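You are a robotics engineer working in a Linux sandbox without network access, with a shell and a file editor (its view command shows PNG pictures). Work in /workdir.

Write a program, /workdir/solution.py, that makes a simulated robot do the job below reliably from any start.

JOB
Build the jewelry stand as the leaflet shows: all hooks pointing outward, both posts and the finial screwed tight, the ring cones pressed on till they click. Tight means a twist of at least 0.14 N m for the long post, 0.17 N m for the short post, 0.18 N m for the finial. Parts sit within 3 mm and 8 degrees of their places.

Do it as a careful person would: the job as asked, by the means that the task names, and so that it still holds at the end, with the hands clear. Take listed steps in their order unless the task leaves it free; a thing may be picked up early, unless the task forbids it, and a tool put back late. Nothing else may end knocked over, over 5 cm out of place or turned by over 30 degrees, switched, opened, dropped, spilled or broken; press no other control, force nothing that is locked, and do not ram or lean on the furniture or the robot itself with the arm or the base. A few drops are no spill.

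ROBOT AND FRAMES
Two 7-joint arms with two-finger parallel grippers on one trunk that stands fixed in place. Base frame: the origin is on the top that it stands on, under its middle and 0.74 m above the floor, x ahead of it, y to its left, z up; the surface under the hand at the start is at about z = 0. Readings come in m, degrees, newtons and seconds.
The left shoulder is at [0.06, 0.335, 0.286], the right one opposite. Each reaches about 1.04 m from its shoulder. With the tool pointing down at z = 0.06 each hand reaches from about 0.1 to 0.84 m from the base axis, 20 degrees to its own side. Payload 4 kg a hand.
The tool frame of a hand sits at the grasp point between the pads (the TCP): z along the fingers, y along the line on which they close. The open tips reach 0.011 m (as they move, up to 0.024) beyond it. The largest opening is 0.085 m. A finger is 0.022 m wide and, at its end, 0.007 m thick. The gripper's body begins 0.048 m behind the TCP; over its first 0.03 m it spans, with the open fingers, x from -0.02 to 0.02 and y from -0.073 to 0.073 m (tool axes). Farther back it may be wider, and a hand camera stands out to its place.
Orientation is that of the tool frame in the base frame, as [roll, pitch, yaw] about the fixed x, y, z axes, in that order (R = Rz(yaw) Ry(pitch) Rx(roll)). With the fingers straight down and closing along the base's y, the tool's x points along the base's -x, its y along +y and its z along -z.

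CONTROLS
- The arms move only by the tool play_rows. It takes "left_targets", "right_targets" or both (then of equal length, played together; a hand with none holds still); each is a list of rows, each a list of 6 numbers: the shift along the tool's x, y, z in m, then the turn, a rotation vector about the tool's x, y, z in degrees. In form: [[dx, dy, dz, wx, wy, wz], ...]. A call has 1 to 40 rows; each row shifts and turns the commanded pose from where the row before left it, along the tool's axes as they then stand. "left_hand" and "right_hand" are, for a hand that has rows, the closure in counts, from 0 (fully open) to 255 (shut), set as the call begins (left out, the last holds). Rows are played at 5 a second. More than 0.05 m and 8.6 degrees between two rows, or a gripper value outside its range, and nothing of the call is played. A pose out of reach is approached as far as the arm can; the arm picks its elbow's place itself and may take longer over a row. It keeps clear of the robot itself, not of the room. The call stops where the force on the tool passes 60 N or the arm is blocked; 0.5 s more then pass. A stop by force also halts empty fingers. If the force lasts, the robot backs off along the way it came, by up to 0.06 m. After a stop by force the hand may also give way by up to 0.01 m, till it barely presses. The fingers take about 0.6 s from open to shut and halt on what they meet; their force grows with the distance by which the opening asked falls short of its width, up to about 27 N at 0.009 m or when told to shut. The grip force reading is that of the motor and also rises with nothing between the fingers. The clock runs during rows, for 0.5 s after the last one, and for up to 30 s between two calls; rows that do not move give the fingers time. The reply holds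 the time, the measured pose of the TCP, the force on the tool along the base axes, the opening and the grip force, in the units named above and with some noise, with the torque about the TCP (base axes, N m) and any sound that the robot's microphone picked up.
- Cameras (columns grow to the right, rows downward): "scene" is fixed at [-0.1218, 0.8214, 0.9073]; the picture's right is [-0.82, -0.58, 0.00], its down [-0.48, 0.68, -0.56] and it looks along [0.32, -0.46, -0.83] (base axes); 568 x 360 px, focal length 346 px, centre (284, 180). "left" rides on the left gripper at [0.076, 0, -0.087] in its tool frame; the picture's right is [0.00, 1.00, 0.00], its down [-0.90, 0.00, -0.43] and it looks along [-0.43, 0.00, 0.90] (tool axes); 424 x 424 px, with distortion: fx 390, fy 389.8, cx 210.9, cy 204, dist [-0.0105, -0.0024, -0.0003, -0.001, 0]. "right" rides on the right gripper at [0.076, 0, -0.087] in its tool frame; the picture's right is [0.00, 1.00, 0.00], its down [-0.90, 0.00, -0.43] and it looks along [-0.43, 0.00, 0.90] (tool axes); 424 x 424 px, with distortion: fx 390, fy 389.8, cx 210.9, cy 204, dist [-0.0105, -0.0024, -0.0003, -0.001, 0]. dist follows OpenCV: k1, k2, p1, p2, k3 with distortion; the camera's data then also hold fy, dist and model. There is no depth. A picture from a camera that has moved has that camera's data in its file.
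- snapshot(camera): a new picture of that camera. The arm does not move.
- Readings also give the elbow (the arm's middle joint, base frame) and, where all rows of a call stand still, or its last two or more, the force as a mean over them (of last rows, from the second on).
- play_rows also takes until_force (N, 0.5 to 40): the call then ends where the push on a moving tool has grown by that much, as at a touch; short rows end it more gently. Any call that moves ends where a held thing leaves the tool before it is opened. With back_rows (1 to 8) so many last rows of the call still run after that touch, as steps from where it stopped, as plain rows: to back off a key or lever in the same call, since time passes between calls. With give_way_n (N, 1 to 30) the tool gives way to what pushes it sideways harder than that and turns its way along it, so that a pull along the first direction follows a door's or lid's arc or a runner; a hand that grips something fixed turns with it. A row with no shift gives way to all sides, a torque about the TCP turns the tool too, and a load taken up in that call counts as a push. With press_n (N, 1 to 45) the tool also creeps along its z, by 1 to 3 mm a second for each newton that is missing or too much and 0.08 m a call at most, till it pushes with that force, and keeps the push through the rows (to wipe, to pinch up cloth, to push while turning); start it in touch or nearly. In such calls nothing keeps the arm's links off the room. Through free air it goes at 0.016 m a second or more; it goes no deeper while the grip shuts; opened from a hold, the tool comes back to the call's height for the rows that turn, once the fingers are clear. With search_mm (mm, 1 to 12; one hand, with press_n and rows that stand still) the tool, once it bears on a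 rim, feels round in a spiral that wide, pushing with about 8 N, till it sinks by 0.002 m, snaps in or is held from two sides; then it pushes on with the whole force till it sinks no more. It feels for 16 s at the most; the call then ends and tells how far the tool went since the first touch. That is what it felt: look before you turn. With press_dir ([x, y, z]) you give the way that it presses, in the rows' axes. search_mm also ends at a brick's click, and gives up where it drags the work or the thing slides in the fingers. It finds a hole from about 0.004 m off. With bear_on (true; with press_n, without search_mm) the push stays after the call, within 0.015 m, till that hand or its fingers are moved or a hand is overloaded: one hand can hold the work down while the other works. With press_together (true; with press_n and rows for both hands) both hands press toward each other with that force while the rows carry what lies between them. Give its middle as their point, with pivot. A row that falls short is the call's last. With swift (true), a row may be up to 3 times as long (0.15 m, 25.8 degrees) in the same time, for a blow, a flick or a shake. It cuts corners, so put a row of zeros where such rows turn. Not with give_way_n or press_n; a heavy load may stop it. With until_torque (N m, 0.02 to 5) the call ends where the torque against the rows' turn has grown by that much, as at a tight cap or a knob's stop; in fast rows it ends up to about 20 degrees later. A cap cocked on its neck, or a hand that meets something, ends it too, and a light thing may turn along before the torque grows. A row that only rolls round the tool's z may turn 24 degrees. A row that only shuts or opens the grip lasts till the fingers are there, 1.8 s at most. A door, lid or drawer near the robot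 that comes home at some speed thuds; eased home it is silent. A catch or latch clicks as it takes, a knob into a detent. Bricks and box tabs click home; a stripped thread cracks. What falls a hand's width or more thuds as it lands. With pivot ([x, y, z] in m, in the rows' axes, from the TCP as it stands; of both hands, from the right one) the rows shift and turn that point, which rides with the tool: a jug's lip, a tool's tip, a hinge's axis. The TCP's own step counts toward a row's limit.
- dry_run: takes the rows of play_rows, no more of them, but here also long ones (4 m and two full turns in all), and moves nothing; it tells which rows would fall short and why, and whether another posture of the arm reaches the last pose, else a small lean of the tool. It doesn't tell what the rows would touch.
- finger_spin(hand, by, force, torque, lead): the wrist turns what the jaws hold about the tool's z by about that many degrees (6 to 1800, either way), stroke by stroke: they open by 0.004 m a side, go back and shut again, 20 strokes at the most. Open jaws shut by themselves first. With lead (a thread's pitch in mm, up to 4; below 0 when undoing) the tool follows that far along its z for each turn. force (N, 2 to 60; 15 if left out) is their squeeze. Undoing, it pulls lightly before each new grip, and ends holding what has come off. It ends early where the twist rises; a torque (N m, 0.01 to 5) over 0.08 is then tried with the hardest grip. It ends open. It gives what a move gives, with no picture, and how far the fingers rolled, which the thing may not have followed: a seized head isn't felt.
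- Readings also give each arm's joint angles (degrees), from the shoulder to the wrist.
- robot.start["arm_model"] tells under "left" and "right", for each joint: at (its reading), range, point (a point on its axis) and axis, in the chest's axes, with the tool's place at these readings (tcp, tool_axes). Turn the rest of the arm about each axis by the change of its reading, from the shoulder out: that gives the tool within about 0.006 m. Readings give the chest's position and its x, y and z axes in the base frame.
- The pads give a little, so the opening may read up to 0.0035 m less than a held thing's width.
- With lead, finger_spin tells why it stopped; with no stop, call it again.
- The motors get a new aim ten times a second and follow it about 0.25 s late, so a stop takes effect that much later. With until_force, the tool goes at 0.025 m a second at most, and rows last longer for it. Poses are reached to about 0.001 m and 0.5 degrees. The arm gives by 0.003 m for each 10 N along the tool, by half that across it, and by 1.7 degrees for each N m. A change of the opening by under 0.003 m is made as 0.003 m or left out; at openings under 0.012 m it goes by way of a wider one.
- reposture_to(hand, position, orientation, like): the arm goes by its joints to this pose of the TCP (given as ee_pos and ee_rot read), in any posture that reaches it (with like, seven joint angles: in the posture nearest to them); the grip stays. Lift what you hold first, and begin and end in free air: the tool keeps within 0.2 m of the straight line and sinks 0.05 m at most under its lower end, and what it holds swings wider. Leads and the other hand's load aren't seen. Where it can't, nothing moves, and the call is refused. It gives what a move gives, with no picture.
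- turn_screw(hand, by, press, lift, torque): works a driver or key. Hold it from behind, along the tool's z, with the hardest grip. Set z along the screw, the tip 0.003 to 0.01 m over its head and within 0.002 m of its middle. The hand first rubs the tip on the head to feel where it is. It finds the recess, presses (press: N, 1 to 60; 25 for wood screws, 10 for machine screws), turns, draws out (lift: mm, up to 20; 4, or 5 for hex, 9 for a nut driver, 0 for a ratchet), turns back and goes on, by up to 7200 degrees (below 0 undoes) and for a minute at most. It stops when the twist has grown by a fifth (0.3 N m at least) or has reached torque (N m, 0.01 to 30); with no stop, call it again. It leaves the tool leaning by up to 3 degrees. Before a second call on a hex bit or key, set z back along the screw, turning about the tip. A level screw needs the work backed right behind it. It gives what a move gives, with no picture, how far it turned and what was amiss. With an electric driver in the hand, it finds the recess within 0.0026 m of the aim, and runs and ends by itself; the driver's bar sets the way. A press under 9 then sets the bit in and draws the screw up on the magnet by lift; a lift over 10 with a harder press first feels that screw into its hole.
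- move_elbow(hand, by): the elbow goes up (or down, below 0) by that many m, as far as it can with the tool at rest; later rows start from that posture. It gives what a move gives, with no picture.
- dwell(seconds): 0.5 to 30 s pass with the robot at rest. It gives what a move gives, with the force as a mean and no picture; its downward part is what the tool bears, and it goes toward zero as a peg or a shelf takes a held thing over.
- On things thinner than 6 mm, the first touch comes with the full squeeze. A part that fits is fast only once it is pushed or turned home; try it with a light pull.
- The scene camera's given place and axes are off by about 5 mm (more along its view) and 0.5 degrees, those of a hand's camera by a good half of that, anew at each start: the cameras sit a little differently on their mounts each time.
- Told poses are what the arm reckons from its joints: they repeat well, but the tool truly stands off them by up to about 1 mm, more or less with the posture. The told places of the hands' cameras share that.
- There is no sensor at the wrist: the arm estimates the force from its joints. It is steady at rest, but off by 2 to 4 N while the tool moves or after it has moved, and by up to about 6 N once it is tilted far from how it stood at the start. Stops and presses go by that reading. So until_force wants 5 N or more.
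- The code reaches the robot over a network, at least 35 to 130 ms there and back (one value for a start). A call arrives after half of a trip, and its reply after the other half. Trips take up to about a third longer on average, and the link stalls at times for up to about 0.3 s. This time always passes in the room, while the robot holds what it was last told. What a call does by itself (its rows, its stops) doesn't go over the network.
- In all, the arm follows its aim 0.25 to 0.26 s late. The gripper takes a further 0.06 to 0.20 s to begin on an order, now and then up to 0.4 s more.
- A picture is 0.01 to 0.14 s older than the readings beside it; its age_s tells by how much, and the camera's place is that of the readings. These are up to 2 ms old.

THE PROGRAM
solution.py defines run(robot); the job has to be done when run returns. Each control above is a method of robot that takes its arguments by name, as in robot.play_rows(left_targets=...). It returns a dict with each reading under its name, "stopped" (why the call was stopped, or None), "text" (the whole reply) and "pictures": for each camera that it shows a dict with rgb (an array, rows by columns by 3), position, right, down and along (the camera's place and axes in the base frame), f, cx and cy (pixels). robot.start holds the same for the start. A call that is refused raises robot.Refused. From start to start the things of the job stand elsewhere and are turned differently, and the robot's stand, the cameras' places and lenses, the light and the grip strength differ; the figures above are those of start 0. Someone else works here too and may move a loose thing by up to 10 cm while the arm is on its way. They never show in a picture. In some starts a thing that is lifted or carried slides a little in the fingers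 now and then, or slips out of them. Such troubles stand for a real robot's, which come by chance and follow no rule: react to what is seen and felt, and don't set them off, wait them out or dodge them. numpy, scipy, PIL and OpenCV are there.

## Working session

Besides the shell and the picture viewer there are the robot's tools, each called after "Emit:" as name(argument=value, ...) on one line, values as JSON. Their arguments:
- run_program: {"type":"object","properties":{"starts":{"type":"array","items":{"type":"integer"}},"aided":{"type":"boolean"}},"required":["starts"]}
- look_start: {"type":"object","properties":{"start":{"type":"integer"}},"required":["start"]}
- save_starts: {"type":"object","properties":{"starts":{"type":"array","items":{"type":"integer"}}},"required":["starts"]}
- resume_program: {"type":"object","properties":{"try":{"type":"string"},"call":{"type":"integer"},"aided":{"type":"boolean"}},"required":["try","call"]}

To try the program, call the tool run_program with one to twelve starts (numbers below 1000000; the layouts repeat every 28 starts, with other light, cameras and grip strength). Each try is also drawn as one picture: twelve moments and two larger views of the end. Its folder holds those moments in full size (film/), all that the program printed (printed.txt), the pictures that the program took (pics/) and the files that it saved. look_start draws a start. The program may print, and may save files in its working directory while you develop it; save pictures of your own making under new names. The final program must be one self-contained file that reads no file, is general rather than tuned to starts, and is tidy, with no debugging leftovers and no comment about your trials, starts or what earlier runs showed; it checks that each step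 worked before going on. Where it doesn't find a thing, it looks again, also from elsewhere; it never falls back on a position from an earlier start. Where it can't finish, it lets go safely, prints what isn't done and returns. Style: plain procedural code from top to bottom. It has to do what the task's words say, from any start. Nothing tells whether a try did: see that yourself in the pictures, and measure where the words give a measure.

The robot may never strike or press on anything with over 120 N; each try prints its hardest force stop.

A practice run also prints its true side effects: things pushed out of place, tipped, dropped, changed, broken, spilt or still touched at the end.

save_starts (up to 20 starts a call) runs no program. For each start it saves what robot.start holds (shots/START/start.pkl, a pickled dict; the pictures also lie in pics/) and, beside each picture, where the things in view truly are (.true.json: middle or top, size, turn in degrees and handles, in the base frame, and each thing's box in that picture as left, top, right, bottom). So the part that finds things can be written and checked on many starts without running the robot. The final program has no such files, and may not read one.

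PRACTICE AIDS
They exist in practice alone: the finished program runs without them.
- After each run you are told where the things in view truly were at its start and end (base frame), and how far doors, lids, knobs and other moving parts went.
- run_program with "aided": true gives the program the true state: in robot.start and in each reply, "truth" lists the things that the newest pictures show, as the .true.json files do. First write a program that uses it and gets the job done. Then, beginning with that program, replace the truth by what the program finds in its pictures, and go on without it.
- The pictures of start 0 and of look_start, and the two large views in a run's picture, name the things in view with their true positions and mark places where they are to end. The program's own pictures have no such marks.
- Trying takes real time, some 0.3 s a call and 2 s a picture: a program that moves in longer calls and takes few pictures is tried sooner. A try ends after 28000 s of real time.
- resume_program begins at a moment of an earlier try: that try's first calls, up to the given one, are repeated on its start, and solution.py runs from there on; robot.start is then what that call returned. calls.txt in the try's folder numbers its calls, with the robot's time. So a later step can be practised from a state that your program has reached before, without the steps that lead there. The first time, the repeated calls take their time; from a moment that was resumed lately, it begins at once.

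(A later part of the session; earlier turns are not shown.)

```bash
cd /workdir && grep -v CHECKP runs/049_start2017/log.txt | cut -c1-190
```

```text
 1117.3   #433 repost l  [0.2788, -0.0411, 0.1975] F [-0.3, 0.7, 1.3] w 0.0852 2.0 
 1117.3   #434 picture 81 left
 1117.3 TROUBLE there was no way to fit a long hook
 1122.7   #435 repost l  [0.3964, 0.2456, 0.264] F [-1.2, -0.6, 1.0] w 0.0852 3.0 
 1122.7   #436 picture 82 left
 1122.7 RESCUE long hook [0.1755 0.2544 0.007 ] 561.9619
 1131.5   #437 repost l  [0.2751, 0.2089, 0.1959] F [-2.5, 1.6, -0.9] w 0.0852 2.0 
 1134.2   #438 repost l  [0.1533, 0.1708, 0.0968] F [0.4, 0.2, 0.2] w 0.0852 1.0 
 1134.2   #439 picture 83 left
 1134.2 spot long hook 0.8954 1.0 [0.174  0.2626 0.0072]
 1137.3   #440 play_r l {'hand': 129} [0.1535, 0.1706, 0.0969] F [0.4, 0.2, 0.2] w 0.0416  
 1139.5   #441 play_r l {'hand': 129} [0.1628, 0.2064, 0.061] F [0.4, 1.5, 0.4] w 0.0416  
 1142.7   #442 play_r l {'uforce': 10} [0.1728, 0.2411, 0.0255] F [0.5, 1.7, 1.8] w 0.0416  
 1144.3   #443 play_r l {'hand': 255} [0.1728, 0.2409, 0.0254] F [-0.1, 0.6, 0.5] w 0.014  
 1144.3 gripped 0.014 0.014 [-0.0006 -0.0003  0.0003]
 1149.0   #444 play_r l {'uforce': 14} [0.1531, 0.1711, 0.0982] F [0.0, 0.4, -1.2] w 0.014  
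 1151.1   #445 repost l  [0.1796, 0.0701, 0.068] F [-1.7, 0.6, 0.2] w 0.014 2.0 
 1152.8   #446 repost l  [0.2922, -0.0252, 0.1072] F [-1.7, 1.1, -0.2] w 0.014 2.0 
 1157.8   #447 repost l  [0.429, -0.221, 0.0867] F [-0.1, -0.6, 1.3] w 0.014 2.0 
 1157.8   #448 picture 84 left
 1157.8 grip long hook 0.9064 [-0.0012  0.0001 -0.0006] 2.6641
 1160.9   #449 play_r l {'uforce': 8} [0.4305, -0.2223, 0.0319] F [2.2, -1.7, 2.0] w 0.014  
 1162.5   #450 play_r l {'uforce': 6} [0.4306, -0.2225, 0.0318] F [1.7, 0.3, 5.8] w 0.014  
 1163.9   #451 play_r l {'hand': 183} [0.4304, -0.2223, 0.0314] F [1.6, 0.3, 2.1] w 0.024  
 1165.7   #452 play_r l  [0.4296, -0.223, 0.0889] F [0.8, 0.1, 1.1] w 0.024  
 1165.7 PLAN long hook [('l', [76], 0, 3, [0.44, -0.24]), ('l', [76], 0, 111, [0.29, 0.29])]
 1169.1   #453 repost l  [0.434, -0.228, 0.1089] F [-0.4, -0.4, 2.5] w 0.024 4.0 
 1171.9   #454 repost l  [0.4369, -0.2343, 0.099] F [-0.1, 1.1, -1.1] w 0.024 1.0 
 1173.3   #455 play_r l {'hand': 0} [0.4368, -0.2342, 0.0986] F [0.0, 1.1, -1.1] w 0.0852  
 1173.3   #456 picture 85 left
 1173.3 spot long hook 0.9192 1.0 [ 0.4431 -0.2428  0.0122]
 1175.3   #457 play_r l {'hand': 183} [0.4378, -0.2339, 0.0694] F [-0.5, -0.9, 2.0] w 0.024  
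 1177.5   #458 play_r l {'uforce': 10} [0.4386, -0.235, 0.0389] F [0.2, 0.3, 1.4] w 0.024  
 1178.5   #459 play_r l {'hand': 255} [0.4388, -0.2349, 0.04] F [0.1, 1.0, 2.8] w 0.014  
 1178.5 gripped 0.014 0.014 [ 0.001  -0.0003 -0.0004]
 1181.5   #460 play_r l {'uforce': 14} [0.4385, -0.2348, 0.0994] F [-0.4, -0.5, -0.1] w 0.014  
 1186.3   #461 repost l  [0.2906, 0.2899, 0.1902] F [0.1, 0.8, 0.9] w 0.014 1.0 
 1186.3   #462 picture 86 left
 1186.3 hub 0.6133 0.6886 [-0.0006 -0.0009  0.    ] -1.0763
 1186.3 stand 0.5523 [0.0003 0.0001 0.    ] -0.101
 1186.3 hub 0.6148 0.6866 [-0.0002 -0.0001  0.    ] 0.128
 1186.3 grip long hook 0.8306 [-0.      0.0001  0.0001] 1.3281
 1188.3   #463 play_r l  [0.2916, 0.2876, 0.1555] F [-1.3, 0.3, 1.4] w 0.014  
 1189.7   #464 play_r l {'uforce': 8} [0.2911, 0.2879, 0.146] F [0.3, 1.0, 1.0] w 0.014  
 1192.8   #465 play_r l {'uforce': 7} [0.292, 0.2881, 0.1297] F [-1.5, 2.6, 6.3] w 0.014  
 1192.8 at [ 0.0007  0.     -0.0006]
 1192.8 at [ 0.0007  0.     -0.0006]
 1192.8 at [ 0.0007  0.     -0.0006]
 1192.8 at [ 0.0007  0.     -0.0006]
 1194.7   #466 play_r l {'hand': 183} [0.2917, 0.2876, 0.1308] F [-1.1, 1.0, 0.1] w 0.024  
 1196.4   #467 play_r l  [0.2913, 0.2881, 0.1878] F [-0.7, 0.5, -0.5] w 0.024  
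 1197.8   #468 play_r l {'hand': 0} [0.2915, 0.2881, 0.1877] F [-0.6, 0.8, -0.6] w 0.0852  
 1197.8   #469 picture 87 left
 1197.8 hub 0.606 0.7058 [-0.0001 -0.0002  0.0001] -0.6174
 1197.8 stand 0.5623 [0.0002 0.0001 0.0002] 0.0282
 1197.8 hub 0.6009 0.7057 [-0.0001 -0.0001  0.0001] 0.0688
 1197.8 sits long hook 0.874 stuck 0.8175 [ 0.0001 -0.0004  0.0017] 1.613
```

View /workdir/runs/049_start2017/film.png

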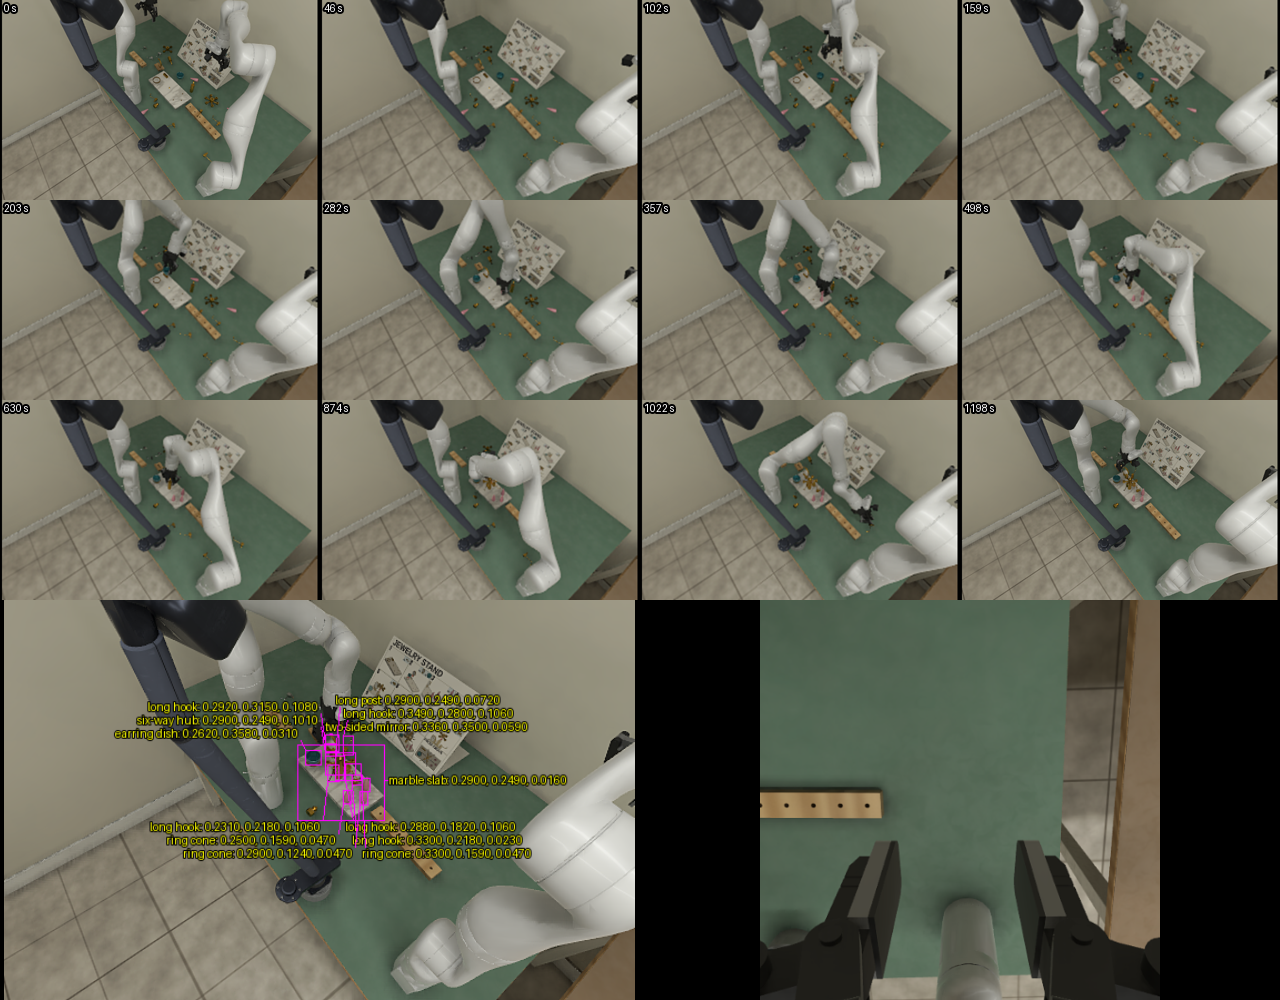

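```bash
cd /workdir && cat src/g_survey.py
```

```text
# ---------------------------------------------------------------- surveying the table

def begin(robot):
    """Sets up what is known at the outset, and gives the first pictures."""
    state.update({
        "robot": robot, "reading": robot.start, "heard": "", "held": None, "parked": set(),
        "rest": {hand: rest_posture(hand, 60, 0) for hand in HANDS}, "trail": {hand: [] for hand in HANDS},
        "table tint": {}, "mount": {}, "mount error": {}, "lens": {},
        "table": FEET.data, "leaflet": np.zeros((0, 3)), "clutter": np.zeros(len(FINE_GRID), bool),
        "things": [], "slab": None, "stand lost": False, "last": None,
        "eyes": [], "examined": [], "failed": [], "hints": {kind: [] for kind in SHAPE}, "doubts": 0, "sweeps": 0,
    })
    views = [make_view("scene", robot.start["pictures"]["scene"])]
    for hand in HANDS:
        state["mount"][hand] = inverse(tool_pose(hand)) @ told_eye(robot.start["pictures"][hand])
        views.append(make_view(hand, robot.start["pictures"][hand], opening(hand)))
        state["lens"][hand] = views[-1]["lens"]
    for view in views:
        widen_table(view)
    return [view["shot"] for view in views]


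def expected_view(hand, tool):
    return {"eye": tool @ state["mount"][hand], "lens": state["lens"][hand]}


def well_shown(view, points):
    pixels = project(view, points) - view["lens"][:2, 2]
    return (np.abs(pixels).max(1) < 165) & ((pixels[:, 1] < 50) | (np.abs(pixels[:, 0]) < 100))


def lookouts(attempt):
    """High postures all round a shoulder, from which the camera sees the table near it and far from it."""
    return [np.array([swing + 5 * attempt, lean + 6 * attempt, 0, bend - 6 * attempt, 0, 180 - lean - bend - tilt, 0])
            for swing in range(-135, 136, 15) for lean, bend, tilt in ((-28, 108, 12), (-22, 108, 36), (5, 78, 36))]


def sweep_table(earlier, attempt):
    """Takes pictures from above until they cover the table within reach; what was hidden gets a second picture."""
    cells, need, shots = WITHIN_REACH, np.ones(len(WITHIN_REACH)), []
    for hand in HANDS:
        use(hand)
        open_jaws(hand)
        options, shape = lookouts(attempt), hand_shape(OPEN)
        while True:
            wanted = need * (inside(cells, state["edges"]) > 0.03) * (cells[:, 1] > -0.03 if hand == "left" else 1)
            points = with_other_arm(obstacles(), hand)
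            gains = [wanted[well_shown(expected_view(hand, arm_chain(hand, joints)[2]), cells)].sum()
                     * (posture_clearance(hand, joints, shape, points) > 0.02) for joints in options]
            if max(gains) < 30:
                break
            best = options.pop(np.argmax([gain / (150 + effort(hand, joints)) for gain, joints in zip(gains, options)]))
            try:
                travel(hand, best)
            except Trouble:
                continue
            view = look(hand)
            shots.append(view["shot"])
            widen_table(view)
            hidden = (pick_pixels(view["pale"], project(view, cells)) > 0) & (need == 1)
            need = np.where(well_shown(view, cells), 0.5 * hidden, need)
        if hand not in state["mount error"]:
            calibrate(hand, views_of(earlier + shots))
    return shots


def look_at(spot, distance, hands=HANDS, row=-0.05, along=(0, 0, 0)):
    """Takes a picture of a spot from a side that has not been used lately, or as nearly as it can along an axis.

    The row tells where in the picture the spot shall lie."""
    hands, options = [state["held"]["hand"]] if state["held"] else hands, []
    for hand in hands:
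        aim = apply(state["mount"][hand], [0, row * distance, distance])
        for yaw in range(0, 360, 20):
            for lean in (0, 12, -12, 24, -30):
                tool = shift(*spot) @ turn("z", yaw) @ turn("y", 180 + lean) @ shift(*-aim)
                eye = apply(tool, state["mount"][hand][:3, 3])
                stale = sum(np.linalg.norm(eye - earlier) < 0.4 * distance for earlier in state["eyes"][-6:])
                cost = 4 * abs(lean - 40 * max(row, 0)) + 300 * stale - 1000 * abs((eye - spot) @ along) / distance
                options += [(cost + effort(hand, joints), hand, joints, eye) for joints in postures(hand, tool)]
    points = {hand: with_other_arm(obstacles(), hand) for hand in hands}
    for _, hand, joints, eye in sorted(options, key=lambda option: option[0]):
        high = points[hand][points[hand][:, 2] > spot[2] + 0.06]
        blocked = (cKDTree(np.linspace(spot, eye, 20)).query(high[:, :3])[0] < high[:, 3] + 0.015).any()
        if not blocked and posture_clearance(hand, joints, OPEN_HAND, points[hand]) > 0.02:
            use(hand)
            travel(hand, joints)
            if not state["held"]:
                open_jaws(hand)
            state["eyes"].append(eye)
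            return look(hand)
    raise Trouble("there is no place to look from")


def examine(kind, spot):
    """Looks from two sides for a part that may lie askew or on something."""
    others = [thing for thing in state["things"] if thing["fitted"] or np.linalg.norm(middle_of(thing) - spot) > 0.025]
    seen = [(view, usable_pixels(view, others)) for view in [look_at(spot, 0.28) for _ in range(2)]]
    around = placed([lathe((0, 75), (40, 75))], shift(*spot[:2]))
    clues = [(view, (view[COLOUR[kind]] * silhouette(view, around) - 0.3).astype(np.float32) * free) for view, free in seen]
    attitudes = [turn("y", pitch) @ turn("x", roll) for pitch in (0, 30, -30, 65, -65) for roll in range(0, 360, 45)]
    if kind in ROUND:
        attitudes = [turn("y", pitch) for pitch in range(0, 181, 15)]
    rests, fits = RESTS[kind] + [resting(kind, attitude) for attitude in attitudes], []
    for (view, evidence), (other_view, other_evidence) in (clues[::-1], clues):
        for _, pose in best_overlays(view, evidence, project(view, spot[None])[0], [(kind, rest) for rest in rests], 0, 0.6)[:16]:
            ray = view["eye"][:3, 3] - apply(pose, MIDDLE[kind])
            lifted = [shift(*ray * height / ray[2]) @ pose for height in np.arange(-0.008, 0.04, 0.004)]
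            pose = max(lifted, key=lambda option: (other_evidence * silhouette(other_view, placed(SHAPE[kind], option))).sum())
            fits.append(fit_loose(kind, pose, (4, 4, 4, 10, 10, 10), *seen))
    pose, match, _ = max(fits, key=lambda result: result[1] * (result[2] > 0.5), default=(None, 0, 0))
    note("EXAMINED", kind, match, pose if pose is None else pose[:3, 2:].ravel())
    if match > 0.6 and right_metal(view, kind, silhouette(view, placed(SHAPE[kind], pose))):
        found = {"kind": kind, "pose": pose, "fitted": False, "match": match, "trust": CERTAIN}
        state["things"] = [thing for thing in state["things"] if thing["fitted"] or not same_place(thing, found)] + [found]


def calibrate(hand, views):
    """Finds out how a camera truly sits, from the outline of its own fingers against bare table."""
    cells = grid(0.02, 0)
    bare = sum(pick_pixels(bare_table(view), project(view, cells)) for view in views) > 0
    reach = np.linalg.norm(cells[:, :2] - SHOULDER[hand][:2], axis=1)
    room = cKDTree(cells[~bare]).query(cells)[0] - np.maximum(reach - 0.55, 0)
    for _ in range(3):
        spot = cells[np.argmax(room)]
        room[np.linalg.norm(cells - spot, axis=1) < 0.1] = -1
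        sights, view = [], look_at(spot, 0.42, [hand], row=0.3)
        for width in (0.05, 0.015, None):
            view["eye"] = state["mount"][hand]
            background = cv2.dilate(bare_table(view), disc(40))
            sights.append((view, "finger", pads(view["width"]), background & ~silhouette(view, finger_links(view["width"]))))
            if width:
                set_jaws(hand, width)
                view = look(hand)
        set_jaws(hand, OPEN)
        tool, match, _ = fit(sights, np.eye(4), (4, 4, 4, 0.2, 0.2, 0.2), state["mount"][hand], (20, 14, 8, 4, 3, 2))
        if match > 0.8:
            break
    state["mount error"][hand] = inverse(state["mount"][hand]) @ inverse(tool) @ state["mount"][hand]


def survey(shots):
    """Finds the slab, the leaflet and the parts."""
    for attempt in range(3):
        shots += sweep_table(shots, attempt)
        pose = find_slab(views_of(shots))
        if pose is not None:
            break
    else:
        raise Trouble("the slab is nowhere to be seen")
    state["slab"] = {"kind": "slab", "pose": pose, "fitted": True}
    state["things"].append(state["slab"])
    map_leaflet([{key: view[key] for key in ("eye", "lens", "rgb", "free", "pale", "marble")} for view in views_of(shots)])
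    for view in views_of(shots):
        update_things(view)
    check_doubtful_things()


def check_doubtful_things():
    """Takes a second look at parts that were poorly seen or of which there seem to be too many."""
    for _ in range(8):
        surplus = [kind for kind in SHAPE if known(kind) > COUNT[kind]]
        doubtful = [thing for thing in loose() if thing.get("looks", 0) < 2 and (thing["trust"] < 0.6 or thing["kind"] in surplus)]
        if not doubtful:
            break
        thing = min(doubtful, key=lambda other: other["trust"])
        thing["looks"] = thing.get("looks", 0) + 1
        trust = thing["trust"]
        update_things(look_at(middle_of(thing), 0.36))
        if thing["trust"] == trust and thing["kind"] in surplus and trust < 0.6:
            forget(thing)
```

```bash
cd /workdir && grep -n "views_of\|def find_slab" -A0 solution.py && sed -n "/^def find_slab/,/^def /p" solution.py && sed -n "/^def search_for/,/^def [a-z_]*(/p" solution.py && sed -n "/^def views_of/,/^def [a-z_]*(/p" solution.py && sed -n "/^def examine_oddities/,/^def [a-z_]*(/p" solution.py && sed -n "/^def follow_hint/,/^def [a-z_]*(/p" solution.py
```

```text
299:def views_of(shots):
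--
969:def find_slab(views):
--
1083:            calibrate(hand, views_of(earlier + shots))
--
1165:        pose = find_slab(views_of(shots))
--
1172:    map_leaflet([{key: view[key] for key in ("eye", "lens", "rgb", "free", "pale", "marble")} for view in views_of(shots)])
1173:    for view in views_of(shots):
--
2077:    views, oddities = views_of(sweep_table([], state["sweeps"] % 3)), []
def find_slab(views):
    """The slab's pose; its fittings tell which way round it lies."""
    best = (0.5, None)
    for view in views:
        for thing in search(view, "marble", view["free"]):
            for yaw in (0, 180):
                sights = [(view, "marble", SHAPE["slab"], view["free"]), (view, "brass", FITTINGS, view["free"])]
                pose = fit(sights, thing["pose"] @ turn("z", yaw), (6, 6, 0.2, 0.2, 0.2, 5))[0]
                _, match, shown = fit([(view, "sharp", FITTINGS, view["free"])], pose, (1, 1, 0.2, 0.2, 0.2, 0.5), reaches=(2,))
                best = max(best, (match * min(1, 0.4 + shown * thing["shown"]), pose), key=lambda option: option[0])
    return best[1]


def same_place(one, other):
def search_for(kind):
    """Looks all over the table for a part, then into the corners that those pictures have left out."""
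    state["sweeps"] += 1
    views, oddities = views_of(sweep_table([], state["sweeps"] % 3)), []
    cells = WITHIN_REACH[inside(WITHIN_REACH, state["edges"]) > 0.03]
    for looks_left in range(10, -1, -1):
        for view in views:
            update_things(view)
            oddities += view["oddities"]
            cells = cells[~well_shown(view, cells) | (pick_pixels(view["pale"], project(view, cells)) > 0)]
        if not (missing(kind) and len(cells) and looks_left):
            break
        spot = cells[np.argmax(cKDTree(cells).query_ball_point(cells, 0.1, return_length=True))]
        views, cells = [], cells[np.linalg.norm(cells - spot, axis=1) > 0.12]
        with suppress(Trouble):
            views.append(look_at(spot, 0.4))
    examine_oddities(kind, oddities, 4)
    raise Trouble(f"a {kind} was missing")


def find_stand_again():
def views_of(shots):
    """The views of some earlier pictures, by what is known now; one at a time, as they take much memory."""
    return (make_view(*shot) for shot in shots)


def aim_view(view, camera, told):
def examine_oddities(kind, oddities, most):
    """While a part is missing, takes a close look at those odd things that might be it."""
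    spots = [(match, spot) for match, odd_kind, spot in oddities if odd_kind == kind]
    for _ in range(most):
        taken = cKDTree([middle_of(thing) for thing in state["things"]] + state["examined"][-6:])
        spots = [(match, spot) for match, spot in spots if taken.query(spot)[0] > 0.03]
        if spots and missing(kind):
            state["examined"].append(max(spots, key=lambda entry: entry[0])[1])
            examine(kind, state["examined"][-1])


def follow_hint(kind):
def follow_hint(kind):
    """Looks for a part that has gone missing near where it was last known."""
    spot, oddities = state["hints"][kind].pop(0), []
    for distance in (0.38, 0.5, 0.45):
        if missing(kind):
            view = look_at(spot, distance)
            update_things(view)
            oddities += view["oddities"]
    examine_oddities(kind, oddities, 2)


def search_for(kind):
```

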